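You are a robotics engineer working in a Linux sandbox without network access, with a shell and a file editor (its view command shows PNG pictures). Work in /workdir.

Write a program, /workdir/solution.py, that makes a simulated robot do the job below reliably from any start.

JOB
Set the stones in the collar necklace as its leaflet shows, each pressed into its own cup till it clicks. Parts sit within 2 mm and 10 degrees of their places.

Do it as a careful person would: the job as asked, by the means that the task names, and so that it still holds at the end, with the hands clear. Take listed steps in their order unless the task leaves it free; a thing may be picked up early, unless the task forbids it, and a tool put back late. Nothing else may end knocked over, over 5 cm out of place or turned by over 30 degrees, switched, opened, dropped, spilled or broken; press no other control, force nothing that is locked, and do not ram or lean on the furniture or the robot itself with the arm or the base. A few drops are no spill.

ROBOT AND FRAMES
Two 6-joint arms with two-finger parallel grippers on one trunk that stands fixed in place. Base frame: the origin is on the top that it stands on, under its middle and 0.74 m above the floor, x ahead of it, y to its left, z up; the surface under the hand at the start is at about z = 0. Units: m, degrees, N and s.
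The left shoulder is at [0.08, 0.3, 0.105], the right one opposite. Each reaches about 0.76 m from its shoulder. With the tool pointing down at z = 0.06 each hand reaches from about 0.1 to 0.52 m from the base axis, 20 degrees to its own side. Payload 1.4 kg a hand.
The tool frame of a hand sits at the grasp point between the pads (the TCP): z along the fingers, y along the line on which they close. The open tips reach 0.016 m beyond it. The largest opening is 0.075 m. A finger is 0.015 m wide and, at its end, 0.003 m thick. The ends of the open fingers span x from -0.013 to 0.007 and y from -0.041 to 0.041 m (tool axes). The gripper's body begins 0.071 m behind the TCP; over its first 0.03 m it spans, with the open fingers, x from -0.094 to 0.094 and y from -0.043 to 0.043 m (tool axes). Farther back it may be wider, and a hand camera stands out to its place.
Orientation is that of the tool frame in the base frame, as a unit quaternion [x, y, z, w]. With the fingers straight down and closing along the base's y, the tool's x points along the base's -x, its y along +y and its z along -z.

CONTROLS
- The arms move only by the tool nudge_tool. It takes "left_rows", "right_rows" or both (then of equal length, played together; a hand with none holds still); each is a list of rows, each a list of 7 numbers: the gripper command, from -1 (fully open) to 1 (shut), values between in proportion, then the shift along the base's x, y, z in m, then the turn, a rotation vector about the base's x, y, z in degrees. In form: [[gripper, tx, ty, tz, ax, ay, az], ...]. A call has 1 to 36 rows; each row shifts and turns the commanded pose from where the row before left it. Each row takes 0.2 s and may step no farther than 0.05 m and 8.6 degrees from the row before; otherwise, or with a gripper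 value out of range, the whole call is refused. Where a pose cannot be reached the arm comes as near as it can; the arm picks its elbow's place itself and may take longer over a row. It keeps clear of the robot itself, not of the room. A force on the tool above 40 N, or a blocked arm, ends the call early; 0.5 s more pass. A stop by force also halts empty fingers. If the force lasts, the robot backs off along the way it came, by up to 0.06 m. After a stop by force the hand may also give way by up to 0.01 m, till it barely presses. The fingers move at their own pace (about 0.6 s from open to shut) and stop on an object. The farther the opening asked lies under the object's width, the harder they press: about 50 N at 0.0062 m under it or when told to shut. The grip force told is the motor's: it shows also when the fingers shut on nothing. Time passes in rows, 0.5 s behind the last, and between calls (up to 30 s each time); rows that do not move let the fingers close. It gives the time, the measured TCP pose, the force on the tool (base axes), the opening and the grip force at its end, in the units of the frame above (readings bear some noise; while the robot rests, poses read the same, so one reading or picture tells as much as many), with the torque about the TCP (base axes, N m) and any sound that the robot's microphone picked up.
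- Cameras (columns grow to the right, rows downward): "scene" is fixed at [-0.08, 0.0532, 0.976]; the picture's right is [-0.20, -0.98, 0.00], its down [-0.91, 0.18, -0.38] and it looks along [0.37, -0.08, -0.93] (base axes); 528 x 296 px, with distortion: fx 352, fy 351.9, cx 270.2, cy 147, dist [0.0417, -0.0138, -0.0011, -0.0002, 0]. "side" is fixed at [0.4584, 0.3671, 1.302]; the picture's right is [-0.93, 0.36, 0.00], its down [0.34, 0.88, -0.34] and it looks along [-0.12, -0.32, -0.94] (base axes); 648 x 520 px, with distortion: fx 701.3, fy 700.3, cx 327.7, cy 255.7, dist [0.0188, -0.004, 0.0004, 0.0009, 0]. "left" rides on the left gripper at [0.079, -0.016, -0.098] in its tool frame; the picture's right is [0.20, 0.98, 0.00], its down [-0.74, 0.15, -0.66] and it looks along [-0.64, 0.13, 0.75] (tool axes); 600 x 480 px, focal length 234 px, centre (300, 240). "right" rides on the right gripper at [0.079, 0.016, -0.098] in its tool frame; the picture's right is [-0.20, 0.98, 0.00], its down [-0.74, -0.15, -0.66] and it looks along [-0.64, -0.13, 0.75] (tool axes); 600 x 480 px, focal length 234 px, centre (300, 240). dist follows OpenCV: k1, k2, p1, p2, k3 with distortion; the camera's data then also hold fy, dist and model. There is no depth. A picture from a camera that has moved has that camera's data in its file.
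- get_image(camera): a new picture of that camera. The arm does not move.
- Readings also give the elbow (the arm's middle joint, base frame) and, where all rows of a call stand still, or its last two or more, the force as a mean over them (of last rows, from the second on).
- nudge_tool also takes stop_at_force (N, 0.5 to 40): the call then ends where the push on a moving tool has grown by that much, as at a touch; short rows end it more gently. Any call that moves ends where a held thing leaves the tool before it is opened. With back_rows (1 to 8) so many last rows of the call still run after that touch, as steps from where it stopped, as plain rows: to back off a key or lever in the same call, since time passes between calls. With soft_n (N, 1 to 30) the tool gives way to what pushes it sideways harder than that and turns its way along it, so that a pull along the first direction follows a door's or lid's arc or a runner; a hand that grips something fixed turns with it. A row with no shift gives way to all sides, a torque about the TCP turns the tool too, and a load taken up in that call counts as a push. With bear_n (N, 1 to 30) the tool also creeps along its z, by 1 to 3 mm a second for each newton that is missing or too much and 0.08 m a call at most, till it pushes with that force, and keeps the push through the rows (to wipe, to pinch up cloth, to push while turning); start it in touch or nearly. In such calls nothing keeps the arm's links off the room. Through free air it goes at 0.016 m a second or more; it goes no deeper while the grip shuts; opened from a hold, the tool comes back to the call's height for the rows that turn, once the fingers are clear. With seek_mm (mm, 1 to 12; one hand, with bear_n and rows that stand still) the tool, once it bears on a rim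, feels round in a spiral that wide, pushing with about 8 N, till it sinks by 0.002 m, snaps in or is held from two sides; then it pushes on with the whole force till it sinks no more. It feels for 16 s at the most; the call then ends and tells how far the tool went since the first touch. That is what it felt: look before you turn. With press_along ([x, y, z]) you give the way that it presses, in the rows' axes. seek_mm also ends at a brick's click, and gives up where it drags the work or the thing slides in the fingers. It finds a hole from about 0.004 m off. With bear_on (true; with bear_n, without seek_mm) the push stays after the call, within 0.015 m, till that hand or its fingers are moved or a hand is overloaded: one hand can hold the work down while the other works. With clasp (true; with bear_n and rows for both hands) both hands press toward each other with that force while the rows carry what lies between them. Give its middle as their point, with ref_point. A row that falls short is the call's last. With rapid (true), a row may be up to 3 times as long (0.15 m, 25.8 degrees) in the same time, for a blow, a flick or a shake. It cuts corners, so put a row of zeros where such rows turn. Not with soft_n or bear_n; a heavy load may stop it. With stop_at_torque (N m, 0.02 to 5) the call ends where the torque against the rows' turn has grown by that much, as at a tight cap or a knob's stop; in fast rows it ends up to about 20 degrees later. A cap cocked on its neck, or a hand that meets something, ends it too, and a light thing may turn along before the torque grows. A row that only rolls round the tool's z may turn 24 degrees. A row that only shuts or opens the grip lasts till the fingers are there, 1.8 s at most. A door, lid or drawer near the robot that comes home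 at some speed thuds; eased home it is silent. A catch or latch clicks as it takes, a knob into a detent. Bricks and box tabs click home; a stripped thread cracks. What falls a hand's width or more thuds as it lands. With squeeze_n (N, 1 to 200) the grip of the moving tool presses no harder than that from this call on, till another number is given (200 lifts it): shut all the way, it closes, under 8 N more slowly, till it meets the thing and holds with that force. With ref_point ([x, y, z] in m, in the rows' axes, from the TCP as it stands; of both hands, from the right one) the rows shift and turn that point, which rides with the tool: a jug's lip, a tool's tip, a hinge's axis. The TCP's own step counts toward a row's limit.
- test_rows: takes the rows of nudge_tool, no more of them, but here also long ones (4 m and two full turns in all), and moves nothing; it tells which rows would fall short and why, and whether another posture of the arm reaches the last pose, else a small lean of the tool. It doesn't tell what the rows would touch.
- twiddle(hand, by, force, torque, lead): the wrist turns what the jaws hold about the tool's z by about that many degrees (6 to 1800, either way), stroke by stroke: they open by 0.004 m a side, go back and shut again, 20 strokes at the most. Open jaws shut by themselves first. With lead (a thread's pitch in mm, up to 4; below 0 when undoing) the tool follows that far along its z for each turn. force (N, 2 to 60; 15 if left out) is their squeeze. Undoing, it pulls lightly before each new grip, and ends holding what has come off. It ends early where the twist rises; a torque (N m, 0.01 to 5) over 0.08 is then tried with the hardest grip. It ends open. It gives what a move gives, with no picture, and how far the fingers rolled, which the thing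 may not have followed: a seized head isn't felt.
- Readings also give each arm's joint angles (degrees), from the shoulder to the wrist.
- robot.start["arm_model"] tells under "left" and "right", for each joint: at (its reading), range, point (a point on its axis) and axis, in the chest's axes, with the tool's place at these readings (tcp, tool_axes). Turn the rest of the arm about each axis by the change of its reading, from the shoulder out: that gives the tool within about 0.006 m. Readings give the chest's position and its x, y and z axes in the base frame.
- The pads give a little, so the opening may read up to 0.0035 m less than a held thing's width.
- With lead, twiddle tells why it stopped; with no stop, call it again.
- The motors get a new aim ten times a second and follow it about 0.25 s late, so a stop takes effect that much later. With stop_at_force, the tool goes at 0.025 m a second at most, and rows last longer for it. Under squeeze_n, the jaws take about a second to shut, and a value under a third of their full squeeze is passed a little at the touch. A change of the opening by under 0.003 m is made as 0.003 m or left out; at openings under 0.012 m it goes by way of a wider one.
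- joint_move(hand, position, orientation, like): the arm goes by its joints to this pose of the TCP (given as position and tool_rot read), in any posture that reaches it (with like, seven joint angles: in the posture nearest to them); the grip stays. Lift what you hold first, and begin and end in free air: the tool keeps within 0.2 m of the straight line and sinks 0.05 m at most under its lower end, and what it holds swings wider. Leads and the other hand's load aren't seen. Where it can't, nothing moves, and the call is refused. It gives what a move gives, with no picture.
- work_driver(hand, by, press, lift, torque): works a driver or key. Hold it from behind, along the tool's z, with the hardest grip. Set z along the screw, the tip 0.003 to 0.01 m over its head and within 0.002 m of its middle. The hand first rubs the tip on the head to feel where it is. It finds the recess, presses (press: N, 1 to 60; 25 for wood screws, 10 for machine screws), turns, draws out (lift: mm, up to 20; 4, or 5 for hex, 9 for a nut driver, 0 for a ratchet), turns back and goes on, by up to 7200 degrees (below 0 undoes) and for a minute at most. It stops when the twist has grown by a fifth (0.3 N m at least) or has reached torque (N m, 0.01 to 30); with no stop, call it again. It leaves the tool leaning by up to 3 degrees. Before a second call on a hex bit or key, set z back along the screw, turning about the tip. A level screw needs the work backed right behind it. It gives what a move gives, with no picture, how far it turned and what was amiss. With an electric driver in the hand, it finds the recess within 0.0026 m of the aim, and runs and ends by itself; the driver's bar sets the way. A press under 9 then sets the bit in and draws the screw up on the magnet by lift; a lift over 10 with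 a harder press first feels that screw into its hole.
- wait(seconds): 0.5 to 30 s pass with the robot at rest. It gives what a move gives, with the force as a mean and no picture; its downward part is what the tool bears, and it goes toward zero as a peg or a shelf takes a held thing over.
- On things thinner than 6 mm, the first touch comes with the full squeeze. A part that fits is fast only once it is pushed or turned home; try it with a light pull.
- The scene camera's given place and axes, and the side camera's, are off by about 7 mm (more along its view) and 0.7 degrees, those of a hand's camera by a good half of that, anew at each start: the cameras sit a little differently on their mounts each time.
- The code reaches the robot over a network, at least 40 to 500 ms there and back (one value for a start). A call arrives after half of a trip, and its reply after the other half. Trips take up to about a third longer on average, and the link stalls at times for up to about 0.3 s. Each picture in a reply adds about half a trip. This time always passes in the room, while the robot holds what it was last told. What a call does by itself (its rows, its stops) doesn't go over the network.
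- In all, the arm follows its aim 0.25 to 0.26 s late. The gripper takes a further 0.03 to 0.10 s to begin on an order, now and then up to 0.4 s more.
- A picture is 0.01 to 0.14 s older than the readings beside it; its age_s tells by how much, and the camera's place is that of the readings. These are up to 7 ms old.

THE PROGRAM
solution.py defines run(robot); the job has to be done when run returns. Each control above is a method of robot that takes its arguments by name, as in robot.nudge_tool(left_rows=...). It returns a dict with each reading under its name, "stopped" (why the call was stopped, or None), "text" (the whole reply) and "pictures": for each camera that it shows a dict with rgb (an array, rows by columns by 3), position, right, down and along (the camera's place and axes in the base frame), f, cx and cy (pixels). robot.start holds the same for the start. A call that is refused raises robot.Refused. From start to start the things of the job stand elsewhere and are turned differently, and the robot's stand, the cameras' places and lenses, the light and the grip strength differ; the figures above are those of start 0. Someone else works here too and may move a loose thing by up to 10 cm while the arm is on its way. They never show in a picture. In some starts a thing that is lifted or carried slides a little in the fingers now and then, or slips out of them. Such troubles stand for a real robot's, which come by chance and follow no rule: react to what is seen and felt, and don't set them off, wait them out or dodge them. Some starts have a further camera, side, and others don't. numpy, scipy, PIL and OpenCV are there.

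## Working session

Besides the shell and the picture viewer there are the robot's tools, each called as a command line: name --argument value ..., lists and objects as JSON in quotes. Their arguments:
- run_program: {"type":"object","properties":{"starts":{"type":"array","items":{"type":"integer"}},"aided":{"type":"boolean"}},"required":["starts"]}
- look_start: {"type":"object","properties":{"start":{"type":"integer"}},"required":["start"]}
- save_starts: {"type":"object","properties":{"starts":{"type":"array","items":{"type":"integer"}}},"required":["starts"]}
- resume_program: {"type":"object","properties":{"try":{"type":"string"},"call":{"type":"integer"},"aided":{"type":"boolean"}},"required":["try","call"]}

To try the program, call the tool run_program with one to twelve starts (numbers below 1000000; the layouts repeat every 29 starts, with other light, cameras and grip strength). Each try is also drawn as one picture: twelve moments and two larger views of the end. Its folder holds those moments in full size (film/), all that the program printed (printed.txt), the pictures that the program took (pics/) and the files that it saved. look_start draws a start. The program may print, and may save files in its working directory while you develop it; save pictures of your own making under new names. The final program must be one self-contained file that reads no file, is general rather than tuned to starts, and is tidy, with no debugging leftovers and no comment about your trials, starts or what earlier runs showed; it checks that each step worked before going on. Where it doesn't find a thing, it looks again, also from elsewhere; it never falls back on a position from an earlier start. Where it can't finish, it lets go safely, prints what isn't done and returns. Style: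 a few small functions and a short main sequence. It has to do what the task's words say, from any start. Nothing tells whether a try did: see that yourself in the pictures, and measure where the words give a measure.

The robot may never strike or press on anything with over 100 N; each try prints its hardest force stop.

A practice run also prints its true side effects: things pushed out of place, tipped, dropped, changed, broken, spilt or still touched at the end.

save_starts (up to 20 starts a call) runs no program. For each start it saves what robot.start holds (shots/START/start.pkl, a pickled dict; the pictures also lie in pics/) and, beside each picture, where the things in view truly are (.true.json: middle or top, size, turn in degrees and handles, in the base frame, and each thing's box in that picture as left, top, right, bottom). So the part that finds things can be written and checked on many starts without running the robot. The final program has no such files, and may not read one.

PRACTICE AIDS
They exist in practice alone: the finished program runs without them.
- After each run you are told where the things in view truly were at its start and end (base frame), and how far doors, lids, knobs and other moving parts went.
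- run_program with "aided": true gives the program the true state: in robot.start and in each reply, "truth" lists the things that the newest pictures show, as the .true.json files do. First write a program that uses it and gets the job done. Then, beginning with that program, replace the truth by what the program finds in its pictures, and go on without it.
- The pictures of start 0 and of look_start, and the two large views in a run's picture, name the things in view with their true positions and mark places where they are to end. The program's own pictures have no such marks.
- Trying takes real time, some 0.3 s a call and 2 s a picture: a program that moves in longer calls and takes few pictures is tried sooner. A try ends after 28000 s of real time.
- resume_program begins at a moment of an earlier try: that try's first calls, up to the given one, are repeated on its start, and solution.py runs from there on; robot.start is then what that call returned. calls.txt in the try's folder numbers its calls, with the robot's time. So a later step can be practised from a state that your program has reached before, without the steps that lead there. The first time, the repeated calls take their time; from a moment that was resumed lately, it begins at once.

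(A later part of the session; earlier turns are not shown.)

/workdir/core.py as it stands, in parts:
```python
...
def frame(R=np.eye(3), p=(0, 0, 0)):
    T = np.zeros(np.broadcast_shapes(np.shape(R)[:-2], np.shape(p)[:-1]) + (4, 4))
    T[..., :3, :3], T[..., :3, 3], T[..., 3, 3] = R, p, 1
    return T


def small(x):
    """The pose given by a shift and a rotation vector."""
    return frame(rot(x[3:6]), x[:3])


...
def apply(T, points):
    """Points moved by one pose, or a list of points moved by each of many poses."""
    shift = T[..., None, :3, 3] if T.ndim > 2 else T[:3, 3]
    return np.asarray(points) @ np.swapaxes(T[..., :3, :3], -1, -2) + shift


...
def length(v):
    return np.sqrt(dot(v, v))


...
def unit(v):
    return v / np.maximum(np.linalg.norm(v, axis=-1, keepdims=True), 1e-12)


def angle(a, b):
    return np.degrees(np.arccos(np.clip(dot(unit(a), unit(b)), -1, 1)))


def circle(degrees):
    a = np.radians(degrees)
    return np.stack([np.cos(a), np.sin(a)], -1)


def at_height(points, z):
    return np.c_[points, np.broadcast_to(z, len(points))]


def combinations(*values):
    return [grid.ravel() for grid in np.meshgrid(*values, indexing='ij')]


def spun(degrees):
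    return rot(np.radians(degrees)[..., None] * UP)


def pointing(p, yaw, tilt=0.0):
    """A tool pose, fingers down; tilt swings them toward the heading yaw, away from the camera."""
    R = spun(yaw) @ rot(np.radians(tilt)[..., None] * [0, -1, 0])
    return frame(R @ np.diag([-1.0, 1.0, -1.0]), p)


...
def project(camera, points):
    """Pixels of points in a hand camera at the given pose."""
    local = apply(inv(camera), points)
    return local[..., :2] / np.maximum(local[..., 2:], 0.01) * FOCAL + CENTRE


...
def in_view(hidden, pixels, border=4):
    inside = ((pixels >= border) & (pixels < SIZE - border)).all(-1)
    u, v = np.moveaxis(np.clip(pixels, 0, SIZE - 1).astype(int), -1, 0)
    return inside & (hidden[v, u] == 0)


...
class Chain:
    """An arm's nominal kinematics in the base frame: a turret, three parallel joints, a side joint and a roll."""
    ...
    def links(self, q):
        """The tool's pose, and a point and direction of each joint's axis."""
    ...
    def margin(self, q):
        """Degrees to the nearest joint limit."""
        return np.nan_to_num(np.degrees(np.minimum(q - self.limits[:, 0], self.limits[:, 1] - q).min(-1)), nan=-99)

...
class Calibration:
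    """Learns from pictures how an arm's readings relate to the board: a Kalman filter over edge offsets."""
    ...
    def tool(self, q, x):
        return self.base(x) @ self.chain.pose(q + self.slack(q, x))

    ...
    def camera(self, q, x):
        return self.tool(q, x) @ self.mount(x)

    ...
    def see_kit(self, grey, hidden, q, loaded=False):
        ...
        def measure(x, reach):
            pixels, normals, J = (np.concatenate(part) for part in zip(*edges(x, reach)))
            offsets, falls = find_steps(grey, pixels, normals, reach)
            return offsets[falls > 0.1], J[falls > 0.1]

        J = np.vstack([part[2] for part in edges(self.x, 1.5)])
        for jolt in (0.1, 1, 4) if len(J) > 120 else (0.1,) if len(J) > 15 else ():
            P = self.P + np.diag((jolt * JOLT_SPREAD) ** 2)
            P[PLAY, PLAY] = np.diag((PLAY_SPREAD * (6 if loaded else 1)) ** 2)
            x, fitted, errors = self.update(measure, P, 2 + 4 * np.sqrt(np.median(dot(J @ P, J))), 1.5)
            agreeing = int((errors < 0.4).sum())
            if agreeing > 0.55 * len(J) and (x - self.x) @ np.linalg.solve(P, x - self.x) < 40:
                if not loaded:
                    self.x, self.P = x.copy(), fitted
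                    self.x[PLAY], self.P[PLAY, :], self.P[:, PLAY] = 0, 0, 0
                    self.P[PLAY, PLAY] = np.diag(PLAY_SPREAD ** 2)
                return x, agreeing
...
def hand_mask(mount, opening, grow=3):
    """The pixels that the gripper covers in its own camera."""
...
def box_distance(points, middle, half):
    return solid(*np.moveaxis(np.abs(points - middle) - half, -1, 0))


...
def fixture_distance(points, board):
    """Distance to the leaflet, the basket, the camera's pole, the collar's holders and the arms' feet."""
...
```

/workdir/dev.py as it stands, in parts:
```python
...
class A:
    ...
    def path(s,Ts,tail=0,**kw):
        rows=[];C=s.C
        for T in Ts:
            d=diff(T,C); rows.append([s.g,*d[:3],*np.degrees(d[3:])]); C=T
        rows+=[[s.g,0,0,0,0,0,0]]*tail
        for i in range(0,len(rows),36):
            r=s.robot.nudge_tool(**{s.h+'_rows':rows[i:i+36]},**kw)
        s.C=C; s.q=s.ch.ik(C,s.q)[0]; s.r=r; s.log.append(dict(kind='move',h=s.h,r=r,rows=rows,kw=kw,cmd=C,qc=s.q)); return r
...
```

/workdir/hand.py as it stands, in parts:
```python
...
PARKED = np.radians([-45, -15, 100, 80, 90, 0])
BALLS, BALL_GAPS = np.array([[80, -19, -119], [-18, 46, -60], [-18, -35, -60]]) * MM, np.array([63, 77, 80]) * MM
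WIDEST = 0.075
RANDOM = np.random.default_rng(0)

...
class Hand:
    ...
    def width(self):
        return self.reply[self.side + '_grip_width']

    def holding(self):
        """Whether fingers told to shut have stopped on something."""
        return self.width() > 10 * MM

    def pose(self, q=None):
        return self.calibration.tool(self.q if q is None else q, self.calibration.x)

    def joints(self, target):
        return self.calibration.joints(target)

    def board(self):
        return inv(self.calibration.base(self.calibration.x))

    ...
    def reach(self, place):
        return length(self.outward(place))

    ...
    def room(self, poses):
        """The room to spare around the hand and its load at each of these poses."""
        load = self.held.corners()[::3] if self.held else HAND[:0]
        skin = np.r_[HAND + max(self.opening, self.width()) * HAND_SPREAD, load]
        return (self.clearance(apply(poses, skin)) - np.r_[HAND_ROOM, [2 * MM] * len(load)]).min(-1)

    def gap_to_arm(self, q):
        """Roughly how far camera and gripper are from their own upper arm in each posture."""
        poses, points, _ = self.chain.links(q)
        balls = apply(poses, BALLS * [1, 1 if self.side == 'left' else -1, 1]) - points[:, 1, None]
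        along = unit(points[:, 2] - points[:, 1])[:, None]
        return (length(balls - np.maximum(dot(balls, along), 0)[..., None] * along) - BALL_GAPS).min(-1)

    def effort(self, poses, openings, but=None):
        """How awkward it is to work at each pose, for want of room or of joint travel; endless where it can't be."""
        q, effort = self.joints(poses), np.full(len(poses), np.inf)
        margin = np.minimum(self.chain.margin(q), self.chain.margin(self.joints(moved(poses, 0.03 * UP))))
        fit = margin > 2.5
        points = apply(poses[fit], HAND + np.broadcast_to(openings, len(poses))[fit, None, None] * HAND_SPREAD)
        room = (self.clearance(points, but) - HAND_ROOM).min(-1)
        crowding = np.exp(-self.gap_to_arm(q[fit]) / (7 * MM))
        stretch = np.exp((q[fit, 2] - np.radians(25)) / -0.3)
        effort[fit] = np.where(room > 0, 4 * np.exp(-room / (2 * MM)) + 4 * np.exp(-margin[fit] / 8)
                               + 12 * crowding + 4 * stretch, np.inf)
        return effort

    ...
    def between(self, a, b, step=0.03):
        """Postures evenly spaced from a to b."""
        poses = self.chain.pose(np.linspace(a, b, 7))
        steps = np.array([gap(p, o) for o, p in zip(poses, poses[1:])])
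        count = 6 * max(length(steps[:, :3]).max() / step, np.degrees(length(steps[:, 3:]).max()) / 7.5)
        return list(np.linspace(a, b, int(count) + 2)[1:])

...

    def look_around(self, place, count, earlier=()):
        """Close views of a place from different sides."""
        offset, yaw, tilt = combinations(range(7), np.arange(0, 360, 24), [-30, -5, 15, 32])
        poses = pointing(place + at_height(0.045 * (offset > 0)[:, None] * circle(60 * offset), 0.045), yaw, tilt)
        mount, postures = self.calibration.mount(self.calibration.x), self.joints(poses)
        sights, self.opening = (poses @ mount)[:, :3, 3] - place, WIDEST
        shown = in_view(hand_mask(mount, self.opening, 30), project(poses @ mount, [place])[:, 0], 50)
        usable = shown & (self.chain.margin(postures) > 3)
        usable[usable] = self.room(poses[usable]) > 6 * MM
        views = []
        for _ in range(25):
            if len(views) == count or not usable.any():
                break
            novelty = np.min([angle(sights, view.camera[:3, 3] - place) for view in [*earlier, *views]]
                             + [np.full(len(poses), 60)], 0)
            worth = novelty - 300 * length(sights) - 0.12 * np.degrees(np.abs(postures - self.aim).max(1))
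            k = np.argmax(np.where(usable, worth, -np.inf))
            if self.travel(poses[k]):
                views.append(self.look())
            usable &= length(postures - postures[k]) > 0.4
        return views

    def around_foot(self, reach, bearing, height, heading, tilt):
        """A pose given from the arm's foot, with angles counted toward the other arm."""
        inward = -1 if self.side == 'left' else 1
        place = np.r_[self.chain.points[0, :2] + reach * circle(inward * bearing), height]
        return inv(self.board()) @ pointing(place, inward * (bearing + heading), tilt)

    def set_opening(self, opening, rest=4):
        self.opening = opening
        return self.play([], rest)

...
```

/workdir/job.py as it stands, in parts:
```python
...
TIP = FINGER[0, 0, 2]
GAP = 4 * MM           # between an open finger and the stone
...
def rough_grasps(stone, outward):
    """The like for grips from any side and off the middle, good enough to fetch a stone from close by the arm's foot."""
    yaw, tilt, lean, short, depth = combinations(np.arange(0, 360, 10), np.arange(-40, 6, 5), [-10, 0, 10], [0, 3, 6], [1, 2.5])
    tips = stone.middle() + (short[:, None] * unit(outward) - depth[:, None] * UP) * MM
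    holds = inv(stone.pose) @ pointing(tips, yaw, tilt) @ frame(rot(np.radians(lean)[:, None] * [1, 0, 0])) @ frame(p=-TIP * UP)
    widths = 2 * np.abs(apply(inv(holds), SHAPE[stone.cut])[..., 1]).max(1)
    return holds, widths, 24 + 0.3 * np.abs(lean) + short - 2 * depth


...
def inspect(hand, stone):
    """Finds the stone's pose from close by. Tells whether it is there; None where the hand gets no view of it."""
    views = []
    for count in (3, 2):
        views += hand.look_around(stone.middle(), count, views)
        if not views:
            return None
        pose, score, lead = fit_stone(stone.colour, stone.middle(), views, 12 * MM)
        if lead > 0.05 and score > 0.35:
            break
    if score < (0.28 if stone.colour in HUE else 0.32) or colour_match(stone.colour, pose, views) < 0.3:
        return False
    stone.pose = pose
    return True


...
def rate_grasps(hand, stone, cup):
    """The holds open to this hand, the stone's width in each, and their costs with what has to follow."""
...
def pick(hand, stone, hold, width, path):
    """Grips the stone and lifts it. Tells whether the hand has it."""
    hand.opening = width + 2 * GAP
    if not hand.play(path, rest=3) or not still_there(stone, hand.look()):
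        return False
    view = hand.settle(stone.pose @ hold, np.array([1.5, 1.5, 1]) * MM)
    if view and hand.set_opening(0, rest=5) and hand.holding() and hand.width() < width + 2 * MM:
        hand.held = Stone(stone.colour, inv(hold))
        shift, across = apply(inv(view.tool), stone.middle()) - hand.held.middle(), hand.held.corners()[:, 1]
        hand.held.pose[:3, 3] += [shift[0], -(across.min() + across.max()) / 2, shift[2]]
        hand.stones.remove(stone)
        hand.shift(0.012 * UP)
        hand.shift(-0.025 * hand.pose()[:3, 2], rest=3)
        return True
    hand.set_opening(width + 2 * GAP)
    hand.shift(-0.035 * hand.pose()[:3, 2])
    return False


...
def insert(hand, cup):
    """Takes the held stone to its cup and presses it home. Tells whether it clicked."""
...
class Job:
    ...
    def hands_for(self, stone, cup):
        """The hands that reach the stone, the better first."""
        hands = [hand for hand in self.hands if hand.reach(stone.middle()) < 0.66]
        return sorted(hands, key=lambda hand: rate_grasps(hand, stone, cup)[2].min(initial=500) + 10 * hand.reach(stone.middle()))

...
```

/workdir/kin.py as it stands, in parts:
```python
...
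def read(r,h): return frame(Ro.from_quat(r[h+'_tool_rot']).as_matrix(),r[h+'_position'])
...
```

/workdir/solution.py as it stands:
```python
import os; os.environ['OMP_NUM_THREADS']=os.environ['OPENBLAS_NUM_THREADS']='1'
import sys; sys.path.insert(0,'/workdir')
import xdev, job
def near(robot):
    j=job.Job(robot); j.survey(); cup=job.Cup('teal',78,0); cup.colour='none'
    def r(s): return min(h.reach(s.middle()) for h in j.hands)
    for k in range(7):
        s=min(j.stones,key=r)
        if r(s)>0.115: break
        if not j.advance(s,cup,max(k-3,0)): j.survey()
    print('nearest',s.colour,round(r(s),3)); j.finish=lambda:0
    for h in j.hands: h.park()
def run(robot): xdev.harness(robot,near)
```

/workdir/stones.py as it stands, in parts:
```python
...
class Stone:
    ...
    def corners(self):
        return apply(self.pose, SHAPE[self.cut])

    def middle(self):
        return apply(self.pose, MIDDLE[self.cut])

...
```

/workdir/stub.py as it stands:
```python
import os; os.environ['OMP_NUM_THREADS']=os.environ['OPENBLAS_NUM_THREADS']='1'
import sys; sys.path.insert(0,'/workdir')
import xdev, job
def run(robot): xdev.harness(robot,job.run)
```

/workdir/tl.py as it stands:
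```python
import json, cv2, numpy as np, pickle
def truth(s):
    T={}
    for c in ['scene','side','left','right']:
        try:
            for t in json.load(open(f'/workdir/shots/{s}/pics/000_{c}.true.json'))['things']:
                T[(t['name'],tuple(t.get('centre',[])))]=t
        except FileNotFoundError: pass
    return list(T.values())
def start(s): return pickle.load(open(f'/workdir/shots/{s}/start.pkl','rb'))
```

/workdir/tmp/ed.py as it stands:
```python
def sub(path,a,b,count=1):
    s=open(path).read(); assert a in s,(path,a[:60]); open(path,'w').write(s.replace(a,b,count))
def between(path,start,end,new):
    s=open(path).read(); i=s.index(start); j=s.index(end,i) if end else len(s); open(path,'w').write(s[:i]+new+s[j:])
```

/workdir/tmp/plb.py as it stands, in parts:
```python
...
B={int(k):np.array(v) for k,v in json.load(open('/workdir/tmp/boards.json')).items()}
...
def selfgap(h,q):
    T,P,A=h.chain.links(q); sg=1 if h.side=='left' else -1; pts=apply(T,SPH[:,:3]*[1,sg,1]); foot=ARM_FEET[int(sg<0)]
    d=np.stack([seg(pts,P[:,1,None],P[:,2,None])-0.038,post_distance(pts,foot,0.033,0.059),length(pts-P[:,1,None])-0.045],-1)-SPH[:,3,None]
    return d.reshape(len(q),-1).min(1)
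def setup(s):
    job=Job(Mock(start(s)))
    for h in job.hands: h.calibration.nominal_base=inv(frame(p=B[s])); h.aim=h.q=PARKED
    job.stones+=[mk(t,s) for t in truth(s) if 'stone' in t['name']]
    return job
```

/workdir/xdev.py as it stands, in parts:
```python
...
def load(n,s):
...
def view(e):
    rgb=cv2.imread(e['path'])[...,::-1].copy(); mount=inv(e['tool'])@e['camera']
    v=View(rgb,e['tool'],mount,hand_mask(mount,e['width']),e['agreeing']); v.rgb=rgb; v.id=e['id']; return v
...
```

```bash
cd /workdir && cp core.py tmp/core_v4.py && cp hand.py tmp/hand_v4.py && cp job.py tmp/job_v4.py && cp stones.py tmp/stones_v4.py && cp survey.py tmp/survey_v4.py && ls runs | tail -20 && grep -v "settle\| look " runs/025_start28/log.txt | sed 's/  */ /g' | cut -c1-190 | head -90
```

```text
021_start62
021_start64
021_start66
021_start67
021_start68
022_start58
023_start60
023_start63
023_start65
023_start69
023_start70
023_start71
023_start72
023_start73
024_start7
025_start16
025_start18
025_start28
025_start57
025_start7
 0 #0 survey 
 31 #18 calibrate: left [333, 370, 372, 387]
 95 #55 calibrate: right [434, 400, 455, 448]
 127 #74 survey: 
 teal [ 8. -141.8 18.1] tilt 0 yaw -2 | true[-0. -0. -0.] tilt 0 yaw -108
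 teal [104.4 222.9 18. ] tilt 0 yaw 171 | true[-0. 0. -0.] tilt 0 yaw -160
 teal [ 1.1 140.6 18.1] tilt 0 yaw 0 | true[-0. 0. -0.] tilt 0 yaw 137
 red [ 65. -171.9 18.1] tilt 0 yaw -48 | true[ 0. -0. -0.] tilt 0 yaw -26
 red [-19.2 269.9 7.3] tilt 0 yaw -68 | true[0. 0. 1.] tilt 0 yaw 129
 green [ 58.3 206. 18.2] tilt 0 yaw 163 | true[-0. -0. -1.] tilt 0 yaw 73
 green [ -2.7 -249.3 17.9] tilt 0 yaw 21 | true[-0. 0. -1.] tilt 0 yaw -69
 purple [-19. 219.1 18.1] tilt 0 yaw 81 | true[-0. -0. -1.] tilt 0 yaw -9
 purple [-117.8 158.7 18.2] tilt 0 yaw 20 | true[-0. 0. -1.] tilt 0 yaw -70
 blue [-125. 296.2 9.7] tilt 140 yaw -22 | true[-0. 1. -1.] tilt 145 yaw -103
 pink [ -53.2 -288.9 7.7] tilt 173 yaw -141 | true[-1. -0. 0.] tilt 0 yaw 129
 white [ 39.1 -207. 18.1] tilt 0 yaw 0 | true[-0. 0. -0.] tilt 0 yaw -134
 white [-184.8 -196. 7.7] tilt 89 yaw -55 | true[-0. -0. 0.] tilt 90 yaw -84
 127 #74 advance ======== none [-16. 0.] 0 from white [-185.2 -196. 7.7]
 140 #76 oracle no (row 8: the arm would meet the robot's body; short by 0.018 m and 5.0 
 140 #77 oracle no (row 10: the arm would meet the robot's body; short by 0.014 m and 4.0
 144 #81 oracle no (row 1: the arm would meet the robot's body; short by 0.007 m and 7.0 
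 144 #82 oracle no (row 1: the arm would meet the robot's body; short by 0.007 m and 7.0 
 144 #83 oracle no (row 1: the arm would meet the robot's body; short by 0.005 m and 7.0 
 144 #84 oracle no (row 1: the arm would meet the robot's body; short by 0.006 m and 7.0 
 144 #85 oracle no (row 1: the arm would meet the robot's body; short by 0.01 m and 7.0 d
 144 #86 oracle no (row 1: the arm would meet the robot's body; short by 0.003 m and 7.0 
 144 #87 oracle no (row 1: the arm would meet the robot's body; short by 0.005 m and 7.0 
 144 #88 oracle no (row 1: the arm would meet the robot's body; short by 0.01 m and 7.0 d
 144 #89 oracle no (row 4: the arm would meet the robot's body; short by 0.002 m and 7.0 
 144 #90 oracle no (row 1: the arm would meet the robot's body; short by 0.003 m and 7.0 
 144 #91 oracle no (row 3: the arm would meet the robot's body; short by 0.006 m and 7.0 
 144 #92 oracle no (row 1: the arm would meet the robot's body; short by 0.013 m and 7.0 
 144 #93 oracle no (row 1: the arm would meet the robot's body; short by 0.002 m and 7.0 
 144 #94 oracle no (row 1: the arm would meet the robot's body; short by 0.007 m and 7.0 
 144 #95 oracle no (row 1: the arm would meet the robot's body; short by 0.004 m and 7.0 
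 144 #96 oracle no (row 5: the arm would meet the robot's body; short by 0.003 m and 7.0 
 144 #97 oracle no (row 1: the arm would meet the robot's body; short by 0.009 m and 7.0 
 144 #98 oracle no (row 5: the arm would meet the robot's body; short by 0.005 m and 7.0 
 144 #99 oracle no (row 1: the arm would meet the robot's body; short by 0.008 m and 7.0 
 144 #100 oracle no (row 3: the arm would meet the robot's body; short by 0.007 m and 7.0 
 144 #101 oracle no (row 8: the arm would meet the robot's body; short by 0.002 m and 7.0 
 144 #102 oracle no (row 1: the arm would meet the robot's body; short by 0.007 m and 7.0 
 144 #102 fit_stone: [(29, 191)] score 0.31 lead 0.03 match 1.00 white [-182.7 -201.9 7.7] tilt 90 yaw 117 | true[-2. 6. 0.] tilt 90 yaw -84
 144 #103 oracle no (row 1: the arm would meet the robot's body; short by 0.007 m and 7.0 
 144 #104 oracle no (row 1: the arm would meet the robot's body; short by 0.007 m and 7.0 
 144 #105 oracle no (row 1: the arm would meet the robot's body; short by 0.005 m and 7.0 
 144 #106 oracle no (row 1: the arm would meet the robot's body; short by 0.006 m and 7.0 
 144 #107 oracle no (row 1: the arm would meet the robot's body; short by 0.01 m and 7.0 d
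 144 #108 oracle no (row 1: the arm would meet the robot's body; short by 0.003 m and 7.0 
 144 #109 oracle no (row 1: the arm would meet the robot's body; short by 0.005 m and 7.0 
 144 #110 oracle no (row 1: the arm would meet the robot's body; short by 0.01 m and 7.0 d
 144 #111 oracle no (row 4: the arm would meet the robot's body; short by 0.002 m and 7.0 
 144 #112 oracle no (row 4: the arm would meet the robot's body; short by 0.004 m and 7.0 
 144 #113 oracle no (row 1: the arm would meet the robot's body; short by 0.003 m and 7.0 
 144 #114 oracle no (row 1: the arm would meet the robot's body; short by 0.013 m and 7.0 
 144 #115 oracle no (row 1: the arm would meet the robot's body; short by 0.002 m and 7.0 
 144 #116 oracle no (row 1: the arm would meet the robot's body; short by 0.007 m and 7.0 
 144 #117 oracle no (row 1: the arm would meet the robot's body; short by 0.004 m and 7.0 
 144 #118 oracle no (row 5: the arm would meet the robot's body; short by 0.003 m and 7.0 
 144 #119 oracle no (row 1: the arm would meet the robot's body; short by 0.009 m and 7.0 
 144 #120 oracle no (row 5: the arm would meet the robot's body; short by 0.005 m and 7.0 
 144 #121 oracle no (row 3: the arm would meet the robot's body; short by 0.007 m and 7.0 
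 144 #122 oracle no (row 3: the arm would meet the robot's body; short by 0.002 m and 3.0 
 144 #123 oracle no (row 8: the arm would meet the robot's body; short by 0.002 m and 7.0 
 144 #124 oracle no (row 1: the arm would meet the robot's body; short by 0.007 m and 7.0 
 144 #125 oracle no (row 6: the arm would meet the robot's body; short by 0.003 m and 7.0 
 144 #126 oracle no (row 7: the arm would meet the robot's body; short by 0.002 m and 7.0 
 144 #127 oracle no (row 4: the arm would meet the robot's body; short by 0.007 m and 7.0 
 144 #127 fit_stone: [(29, 191)] score 0.31 lead 0.03 match 1.00 white [-182.7 -201.9 7.7] tilt 90 yaw 117 | true[-2. 6. 0.] tilt 90 yaw -84
 144 #127 inspect: right False
 144 #127 advance: False
 144 #127 survey 
 187 #139 calibrate: left [340, 366, 375, 370]
 242 #170 calibrate: right [405, 400, 460, 452]
 273 #189 survey: 
 teal [104.2 222.9 18. ] tilt 0 yaw 37 | true[-0. 0. -0.] tilt 0 yaw -160
 teal [ 8.1 -141.9 18. ] tilt 0 yaw -0 | true[-0. -0. -0.] tilt 0 yaw -108
 teal [ 1.2 140.9 18.1] tilt 0 yaw -60 | true[-0. 0. -0.] tilt 0 yaw 137
 red [ 65.2 -171.9 18.1] tilt 0 yaw 2 | true[-0. -0. -0.] tilt 0 yaw -26
 red [-19.2 269.8 7.6] tilt 92 yaw -94 | true[0. 0. 0.] tilt 0 yaw 129
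 green [ 58. 205.9 18. ] tilt 0 yaw 72 | true[-0. 0. -1.] tilt 0 yaw 73
 green [ -2.7 -249. 17.9] tilt 0 yaw -68 | true[-0. -0. -1.] tilt 0 yaw -69
 purple [-18.9 218.9 18.1] tilt 0 yaw -9 | true[-0. 0. -1.] tilt 0 yaw -9
 purple [-118.1 158.9 18.1] tilt 0 yaw -159 | true[ 0. 0. -1.] tilt 0 yaw -70
 blue [-124.3 298. 11.1] tilt 28 yaw 163 | true[-1. -1. -2.] tilt 145 yaw -103
 pink [ -53.4 -289.1 7.5] tilt 176 yaw -141 | true[-1. 0. 0.] tilt 0 yaw 129
 white [ 39.1 -207. 18.1] tilt 0 yaw 14 | true[-0. -0. -0.] tilt 0 yaw -134
 white [-184.8 -196. 7.7] tilt 90 yaw -82 | true[-0. 0. 0.] tilt 90 yaw -84
 273 #189 advance ======== none [-16. 0.] 0 from white [-185.2 -196.1 7.7]
 286 #191 oracle no (row 8: the arm would meet the robot's body; short by 0.014 m and 4.0 
```

```bash
cd /workdir; cat tmp/orc.py | head -60
```

```text
import sys,re,pickle; sys.path.insert(0,'/workdir')
from job import *
from tl import start
np.set_printoptions(linewidth=200,suppress=True,precision=3)
O=pickle.load(open('/workdir/runs/024_start7/oracle.pkl','rb')); c=Chain(start(7),'left')
D=[]; from collections import Counter; why=Counter()
for o in O:
    m=re.search(r'\(row (\d+): (.*?);',o['text'])
    why[m[2] if m else o['text'][:30]]+=1
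    o['fail']=int(m[1])-1 if m and 'body' in m[2] else None
    o['other']=bool(m) and o['fail'] is None
if __name__=='__main__':
    print(why)
    def edge(o): return o['r'][-1] if o['fail'] is None else o['r'][o['fail']]+0.004 if o['fail']>4 else 9
    for lo,hi in ((-1,1),(10,30),(-30,-10),(30,50),(-50,-30)):
        print('lean',lo,hi)
        for t0 in range(-45,25,14):
            row=[]
            for h0 in range(-120,120,24):
                e=[(edge(o),o['fail'] is None) for o in O if lo<=o['l']<=hi and t0<=o['t']<t0+14 and h0<=o['h']<h0+24 and not o['other']]
                row.append('%4.0f%s'%(min(e)[0]*1e3,'j' if min(e)[1] else ' ') if e and min(e)[0]<1 else '   - ')
            print('%4d'%(t0+7),' '.join(row))
```

```bash
cd /workdir && cat > tmp/orc5.py <<'E'
import sys; sys.path.insert(0,'/workdir/tmp')
from orc import *
from plb import setup
job=setup(7); h=job.hands[0]
good=[];bad=[]
for o in O:
    if o['other']: continue
    q=np.array(o['q']); 
    if o['fail'] is None: good+=list(h.gap_to_arm(q))
    elif o['fail']>4:
        g=h.gap_to_arm(q); good+=list(g[4:o['fail']-1]); bad+=list(g[o['fail']:o['fail']+3])
good=np.array(good)*1e3; bad=np.array(bad)*1e3
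for lo in range(-30,40,5): print(lo,((good>=lo)&(good<lo+5)).sum(),((bad>=lo)&(bad<lo+5)).sum())
print((bad>40).sum(),len(bad))
E
python tmp/orc5.py
```

```text
-30 0 54
-25 0 103
-20 0 161
-15 0 320
-10 17 518
-5 101 416
0 347 257
5 509 152
10 575 101
15 535 78
20 470 65
25 410 65
30 347 59
35 271 49
64 2607
```

```bash
cd /workdir && cat > tmp/e1.py <<'E'
import sys; sys.path.insert(0,'/workdir/tmp')
from ed import *
between('hand.py',"    def look_around(","    def around_foot(",'''    def look_around(self, place, count, earlier=()):
        """Close views of a place from different sides."""
        stand, yaw, tilt = combinations(range(len(STANDS)), np.arange(0, 360, 24), [-30, -5, 15, 32])
        poses = pointing(place + STANDS[stand], yaw, tilt)
        mount, postures = self.calibration.mount(self.calibration.x), self.joints(poses)
        sights, self.opening = (poses @ mount)[:, :3, 3] - place, WIDEST
        shown = in_view(hand_mask(mount, self.opening, 30), project(poses @ mount, [place])[:, 0], 50)
        usable = shown & (self.chain.margin(postures) > 3)
        usable[usable] = self.room(poses[usable]) > 6 * MM
        costs = 300 * length(sights) + 15 * (stand > 6) + 60 * self.crowding(postures)
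        views = []
        for _ in range(25):
            if len(views) == count or not usable.any():
                break
            novelty = np.min([angle(sights, view.camera[:3, 3] - place) for view in [*earlier, *views]]
                             + [np.full(len(poses), 60)], 0)
            worth = novelty - costs - 0.12 * np.degrees(np.abs(postures - self.aim).max(1))
            k = np.argmax(np.where(usable, worth, -np.inf))
            if self.travel(poses[k]):
                views.append(self.look())
            usable &= length(postures - postures[k]) > 0.4
        return views

''')
sub('hand.py','WIDEST = 0.075\n','''STANDS = np.r_[[0.045 * UP], at_height(0.045 * circle(np.arange(0, 360, 60)), 0.045),      # for looking at a place
               at_height(0.09 * circle(np.arange(0, 360, 40)), 0.05)]
WIDEST = 0.075
''')
between('hand.py',"    def gap_to_arm(","    def effort(",'''    def crowding(self, q):
        """How near camera and gripper come to their own upper arm in each posture: about 1 where they touch."""
        poses, points, _ = self.chain.links(q)
        balls = apply(poses, BALLS * [1, 1 if self.side == 'left' else -1, 1]) - points[:, 1, None]
        along = unit(points[:, 2] - points[:, 1])[:, None]
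        gaps = length(balls - np.maximum(dot(balls, along), 0)[..., None] * along) - BALL_GAPS
        return np.exp(-gaps.min(-1) / (7 * MM))

''')
sub('hand.py','''        crowding = np.exp(-self.gap_to_arm(q[fit]) / (7 * MM))
''','')
sub('hand.py','+ 12 * crowding + 4','+ 12 * self.crowding(q[fit]) + 4')
E
python tmp/e1.py && cat > tmp/la.py <<'E'
"offline: which views look_around would take, with the sphere model as the oracle"
import sys; sys.path.insert(0,'/workdir/tmp')
from plb import *
import hand as HM
class V: pass
def run(h,place):
    h.aim=h.q=PARKED; tries=[0]
    def travel(T):
        q=h.joints(T); tries[0]+=1
        if selfgap(h,q[None])[0]<0.003: return False
        h.aim=h.q=q; return True
    def look():
        v=V(); v.camera=h.calibration.camera(h.q,h.calibration.x); return v
    h.travel,h.look=travel,look
    t=time.time(); vs=h.look_around(place,3); t=time.time()-t
    S=[v.camera[:3,3]-place for v in vs]
    return f'n {len(vs)} tries {tries[0]} dist {[int(length(s)*1e3) for s in S]} ang {[int(angle(a,b)) for i,a in enumerate(S) for b in S[:i]]} {t:.1f}s'
for s in map(int,sys.argv[1].split(',')):
    job=setup(s)
    L=sorted(job.stones,key=lambda st:min(h.reach(st.middle()) for h in job.hands))
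    for st in [L[0],L[1],L[6],L[-1]]:
        h=min(job.hands,key=lambda h:h.reach(st.middle())); print(s,st.colour,h.side,'%.3f'%h.reach(st.middle()),run(h,st.middle()))
E
python tmp/la.py 7,16,18,28,3
```

```text
7 blue left 0.089 n 3 tries 3 dist [136, 138, 165] ang [51, 69, 54] 0.1s
7 purple left 0.134 n 3 tries 3 dist [113, 118, 138] ang [70, 72, 46] 0.1s
7 red right 0.302 n 3 tries 3 dist [115, 122, 146] ang [69, 64, 95] 0.1s
7 white right 0.402 n 3 tries 3 dist [115, 122, 160] ang [69, 58, 51] 0.0s
16 purple left 0.095 n 3 tries 3 dist [131, 134, 135] ang [47, 73, 49] 0.1s
16 blue left 0.101 n 3 tries 3 dist [136, 123, 166] ang [63, 69, 65] 0.1s
16 white right 0.289 n 3 tries 3 dist [115, 122, 160] ang [69, 58, 51] 0.1s
16 white right 0.409 n 3 tries 3 dist [115, 122, 160] ang [69, 58, 51] 0.0s
18 purple left 0.102 n 3 tries 3 dist [136, 148, 151] ang [64, 55, 55] 0.1s
18 green right 0.146 n 3 tries 3 dist [117, 117, 148] ang [70, 70, 61] 0.1s
18 pink right 0.270 n 3 tries 3 dist [115, 122, 143] ang [69, 73, 49] 0.1s
18 teal right 0.443 n 3 tries 3 dist [122, 141, 153] ang [71, 55, 47] 0.0s
28 white right 0.067 n 3 tries 3 dist [173, 137, 138] ang [51, 49, 95] 0.1s
28 blue left 0.175 n 3 tries 3 dist [113, 113, 157] ang [69, 78, 57] 0.1s
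28 white right 0.290 n 3 tries 3 dist [115, 115, 153] ang [69, 59, 73] 0.1s
28 teal left 0.405 n 3 tries 3 dist [112, 119, 157] ang [69, 58, 51] 0.0s
3 blue left 0.123 n 3 tries 3 dist [118, 131, 131] ang [60, 93, 42] 0.1s
3 purple left 0.163 n 3 tries 3 dist [113, 113, 157] ang [69, 78, 57] 0.1s
3 white right 0.269 n 3 tries 3 dist [115, 122, 143] ang [69, 73, 49] 0.1s
3 teal right 0.483 n 3 tries 3 dist [122, 141, 132] ang [70, 41, 32] 0.0s
```

```bash
cd /workdir && cat > tmp/e2.py <<'E'
import sys; sys.path.insert(0,'/workdir/tmp')
from ed import *
sub('job.py','''    """Finds the stone's pose from close by. Tells whether it is there; None where the hand gets no view of it."""''',
'''    """Finds the stone's pose from close by. Tells whether it is there; None where the hand gets too few views of it."""''')
sub('job.py','''        if not views:
            return None
''','''        if len(views) < 2:
            return None
''')
sub('job.py','''    if view and hand.set_opening(0, rest=5) and hand.holding() and hand.width() < width + 2 * MM:''',
'''    around = view and length(gap(stone.pose @ hold, view.tool)[:3]) < GAP
    if around and hand.set_opening(0, rest=5) and hand.holding() and hand.width() < width + 2 * MM:''')
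sub('job.py','''        hands = [hand for hand in self.hands if hand.reach(stone.middle()) < 0.66]
        return sorted(hands, key=lambda hand: rate_grasps(hand, stone, cup)[2].min(initial=500) + 10 * hand.reach(stone.middle()))''',
'''        hands = sorted(self.hands, key=lambda hand: hand.reach(stone.middle()))
        if hands[0].reach(stone.middle()) < 0.15 or hands[1].reach(stone.middle()) > 0.66:
            return hands[:1]
        return sorted(hands, key=lambda hand: rate_grasps(hand, stone, cup)[2].min(initial=500) + 10 * hand.reach(stone.middle()))''')
E
python tmp/e2.py; cat > tmp/mc.py <<'E'
"offline: graspability of stones placed near the left foot (sphere model as oracle)"
import sys; sys.path.insert(0,'/workdir/tmp')
from plb import *
import job as J
rng=np.random.default_rng(int(sys.argv[1])); N=int(sys.argv[2])
def best(h,st):
    H,W,C=rate_grasps(h,st,None)
    if not len(H): return 'NONE'
    q=h.joints(st.pose@H); g=selfgap(h,q); ok=g>0.002
    if not ok.any(): return 'NONE(gap %.0f of %d)'%(g.max()*1e3,len(g))
    k=np.argmin(np.where(ok,C,np.inf)); T=st.pose@H[k]
    return 'cost %.0f rank %d n %d gap %.0f slant %.0f lean %.0f w %.0f tipz %.1f'%(C[k],(C<C[k]).sum(),ok.sum(),g[k]*1e3,angle(T[:3,2],-UP),np.degrees(np.arcsin(T[2,1])),W[k]*1e3,apply(T,TIP*UP)[2]*1e3)
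job=setup(16); h=job.hands[0]; blue=[s for s in job.stones if s.colour=='blue'][0]
print('16 leaning',best(h,blue))
blue.pose=frame(spun(np.array(101.)),[-0.156,0.230,0]); print('16 flat',best(h,blue))
for k in range(N):
    job.stones.clear(); c=rng.choice(['red','green','blue','pink']); cut=CUT[c]
    while True:
        p=np.r_[rng.uniform(0.11,0.17),rng.uniform(0.22,0.38),0]; tilt=rng.choice([0,0,0,90,180]); spin=dict(round=0,square=45,oval=90,drop=60)[cut]*(tilt==90)
        T=frame(Rotation.from_euler('ZYZ',[rng.uniform(0,360),tilt,spin],degrees=True).as_matrix(),p-B[16])@frame(p=-MIDDLE[cut]); T[2,3]-=apply(T,SHAPE[cut])[:,2].min()
        st=Stone(c,T)
        if 0.065<h.reach(st.middle())<0.11 and box_distance(st.corners()*LEVEL,0,np.r_[BOARD_HALF,1]).min()>2*MM and fixture_distance(st.corners(),h.board()).min()>2*MM: break
    job.stones.append(st); print(c,tilt,'r %.3f'%h.reach(st.middle()),p[:2].round(3).tolist(),best(h,st),flush=True)
E
time python tmp/mc.py 0 30
```

```text
16 leaning cost 51 rank 0 n 62 gap 4 slant 27 lean 0 w 29 tipz 12.6
16 flat NONE(gap -9 of 261)
pink 90 r 0.099 [0.126, 0.227] cost 46 rank 0 n 496 gap 22 slant 30 lean -0 w 26 tipz 7.7
red 0 r 0.108 [0.143, 0.37] cost 29 rank 0 n 1202 gap 10 slant 0 lean 0 w 16 tipz 4.9
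pink 0 r 0.107 [0.135, 0.225] cost 35 rank 0 n 574 gap 8 slant 25 lean 0 w 19 tipz 6.2
red 90 r 0.091 [0.149, 0.318] cost 64 rank 0 n 26 gap 7 slant 40 lean -0 w 15 tipz 6.5
green 90 r 0.094 [0.133, 0.242] cost 52 rank 2 n 363 gap 16 slant 38 lean -15 w 21 tipz 9.8
pink 0 r 0.069 [0.129, 0.298] cost 60 rank 7 n 10 gap 3 slant 15 lean 0 w 29 tipz 4.5
red 180 r 0.073 [0.131, 0.311] cost 72 rank 14 n 113 gap 4 slant 40 lean 0 w 16 tipz 11.0
blue 0 r 0.072 [0.13, 0.283] cost 50 rank 4 n 23 gap 3 slant 25 lean 0 w 29 tipz 6.1
green 0 r 0.110 [0.147, 0.233] cost 32 rank 0 n 475 gap 11 slant 20 lean 0 w 17 tipz 6.0
green 90 r 0.088 [0.124, 0.36] cost 45 rank 0 n 357 gap 3 slant 40 lean -0 w 17 tipz 6.2
blue 0 r 0.096 [0.124, 0.228] cost 37 rank 0 n 360 gap 16 slant 30 lean 0 w 29 tipz 6.5
green 0 r 0.094 [0.122, 0.371] cost 31 rank 0 n 394 gap 10 slant 10 lean 0 w 17 tipz 4.9
blue 0 r 0.096 [0.155, 0.3] NONE(gap -1 of 194)
blue 90 r 0.084 [0.135, 0.338] cost 56 rank 0 n 530 gap 11 slant 33 lean -15 w 29 tipz 11.8
blue 180 r 0.068 [0.117, 0.337] cost 101 rank 0 n 2 gap 5 slant 40 lean 0 w 31 tipz 5.4
pink 180 r 0.096 [0.119, 0.376] cost 84 rank 0 n 146 gap 6 slant 40 lean -0 w 26 tipz 9.1
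green 180 r 0.090 [0.139, 0.257] cost 81 rank 0 n 252 gap 4 slant 35 lean -0 w 17 tipz 10.9
red 180 r 0.066 [0.126, 0.306] cost 76 rank 33 n 34 gap 2 slant 40 lean 0 w 16 tipz 8.2
red 0 r 0.106 [0.141, 0.369] cost 29 rank 0 n 1067 gap 21 slant 10 lean 0 w 16 tipz 4.9
green 180 r 0.069 [0.127, 0.314] cost 85 rank 49 n 36 gap 3 slant 40 lean -0 w 21 tipz 8.9
blue 0 r 0.090 [0.144, 0.266] cost 38 rank 0 n 84 gap 16 slant 20 lean 0 w 29 tipz 6.0
green 0 r 0.102 [0.146, 0.356] cost 32 rank 0 n 820 gap 20 slant 30 lean 0 w 17 tipz 6.5
pink 0 r 0.092 [0.135, 0.353] cost 34 rank 0 n 415 gap 11 slant 40 lean 0 w 19 tipz 6.9
red 90 r 0.088 [0.126, 0.358] cost 61 rank 0 n 382 gap 13 slant 30 lean 0 w 15 tipz 7.8
pink 90 r 0.106 [0.131, 0.379] cost 46 rank 0 n 883 gap 42 slant 38 lean 15 w 23 tipz 11.2
green 0 r 0.087 [0.125, 0.243] cost 39 rank 0 n 224 gap 3 slant 35 lean 0 w 17 tipz 6.7
blue 180 r 0.098 [0.145, 0.251] cost 78 rank 0 n 395 gap 25 slant 30 lean 0 w 22 tipz 10.2
pink 180 r 0.085 [0.129, 0.25] cost 77 rank 0 n 311 gap 4 slant 35 lean -0 w 19 tipz 10.8
blue 0 r 0.086 [0.145, 0.316] cost 51 rank 0 n 25 gap 3 slant 5 lean 0 w 28 tipz 4.9
red 0 r 0.089 [0.14, 0.339] cost 32 rank 0 n 417 gap 14 slant 30 lean 0 w 16 tipz 6.5
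real	0m24.666s
user	0m23.464s
sys	0m1.376s
```

```bash
cd /workdir && python - <<'E'
import sys; sys.path.insert(0,'/workdir/tmp')
from ed import *
sub('job.py',"[-10, 0, 10], [0, 3, 6], [1, 2.5])","[-10, 0, 10], [-3, 0, 3, 6], [-2, 1, 2.5])")
sub('job.py',"24 + 0.3 * np.abs(lean) + short - 2 * depth","24 + 0.3 * np.abs(lean) + np.abs(short) - 2 * depth")
E
time python tmp/mc.py 0 14
```

```text
16 leaning cost 51 rank 0 n 333 gap 4 slant 27 lean 0 w 29 tipz 12.6
16 flat cost 77 rank 4 n 1 gap 4 slant 11 lean -10 w 37 tipz 9.0
pink 90 r 0.099 [0.126, 0.227] cost 46 rank 0 n 1124 gap 22 slant 30 lean -0 w 26 tipz 7.7
red 0 r 0.108 [0.143, 0.37] cost 29 rank 0 n 2344 gap 10 slant 0 lean 0 w 16 tipz 4.9
pink 0 r 0.107 [0.135, 0.225] cost 35 rank 0 n 1287 gap 8 slant 25 lean 0 w 19 tipz 6.2
red 90 r 0.091 [0.149, 0.318] cost 64 rank 0 n 113 gap 7 slant 40 lean -0 w 15 tipz 6.5
green 90 r 0.094 [0.133, 0.242] cost 52 rank 2 n 855 gap 16 slant 38 lean -15 w 21 tipz 9.8
pink 0 r 0.069 [0.129, 0.298] cost 60 rank 7 n 52 gap 3 slant 15 lean 0 w 29 tipz 4.5
red 180 r 0.073 [0.131, 0.311] cost 72 rank 14 n 205 gap 4 slant 40 lean 0 w 16 tipz 11.0
blue 0 r 0.072 [0.13, 0.283] cost 50 rank 4 n 90 gap 3 slant 25 lean 0 w 29 tipz 6.1
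green 0 r 0.110 [0.147, 0.233] cost 32 rank 0 n 927 gap 11 slant 20 lean 0 w 17 tipz 6.0
green 90 r 0.088 [0.124, 0.36] cost 45 rank 0 n 815 gap 3 slant 40 lean -0 w 17 tipz 6.2
blue 0 r 0.096 [0.124, 0.228] cost 37 rank 0 n 808 gap 16 slant 30 lean 0 w 29 tipz 6.5
green 0 r 0.094 [0.122, 0.371] cost 31 rank 0 n 792 gap 10 slant 10 lean 0 w 17 tipz 4.9
blue 0 r 0.096 [0.155, 0.3] NONE(gap 2 of 479)
blue 90 r 0.084 [0.135, 0.338] cost 56 rank 0 n 1001 gap 11 slant 33 lean -15 w 29 tipz 11.8
real	0m17.920s
user	0m16.855s
sys	0m1.235s
```

```bash
cd /workdir && cat > tmp/tdv.py <<'E'
import sys; sys.path.insert(0,'/workdir')
from xdev import *
from tl import start
import re
run=int(sys.argv[1]); rows=[]
for s in map(int,sys.argv[2].split(',')):
    V,E=load(run,s); ids=[int(m) for m in re.findall(r' touch (\d+) ',open(f'runs/{run:03d}_start{s}/log.txt').read())]
    for i in ids:
        e=V[i]; p=V[i-1]; ch=Chain(start(s%29),e['side'])
        def nominal(e):
            c=Calibration(ch,np.eye(4),np.eye(4)); c.nominal_base=inv(small(e['x'][BASE]))@inv(e['board']); return c.tool(e['q'],e['x'])
        d=gap(e['tool'],nominal(e)); d0=gap(p['tool'],nominal(p))
        rows.append(np.r_[d[:3]*1e3,np.degrees(d[3:]),d0[:3]*1e3,e['agreeing'],p['agreeing']])
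        if length(d[:3])>2.5e-3: print(s,i,e['held'][0],rows[-1])
rows=np.array(rows); print(len(rows)); print(np.percentile(np.abs(rows),[50,90,97],axis=0))
E
python tmp/tdv.py 23 60,63,65,69,70,71,72,73
```

```text
65 132 green [ -1.2  -0.8  -3.3  -1.    0.6   0.4   0.1   0.4  -0.4 123.  218. ]
69 138 green [ -2.1  -5.4  -8.1  -1.7   0.8   0.7   0.2  -0.1   0.2 128.  215. ]
69 152 green [ -1.8   4.   -5.5   1.1   1.2  -0.6  -0.8  -0.3   0.  119.  199. ]
107
[[  0.4   0.6   0.6   0.1   0.1   0.1   0.3   0.3   0.2 202.  216. ]
 [  1.    1.2   0.9   0.3   0.2   0.3   0.7   0.7   0.5 316.8 328. ]
 [  1.5   1.8   1.8   0.6   0.4   0.5   1.    1.1   0.6 358.8 382.4]]
```

```bash
cd /workdir && sed -i 's/(6 if loaded else 1)/(2 if loaded else 1)/' core.py && cp stub.py solution.py && python -c "import job"
```

```text
(no output)
```

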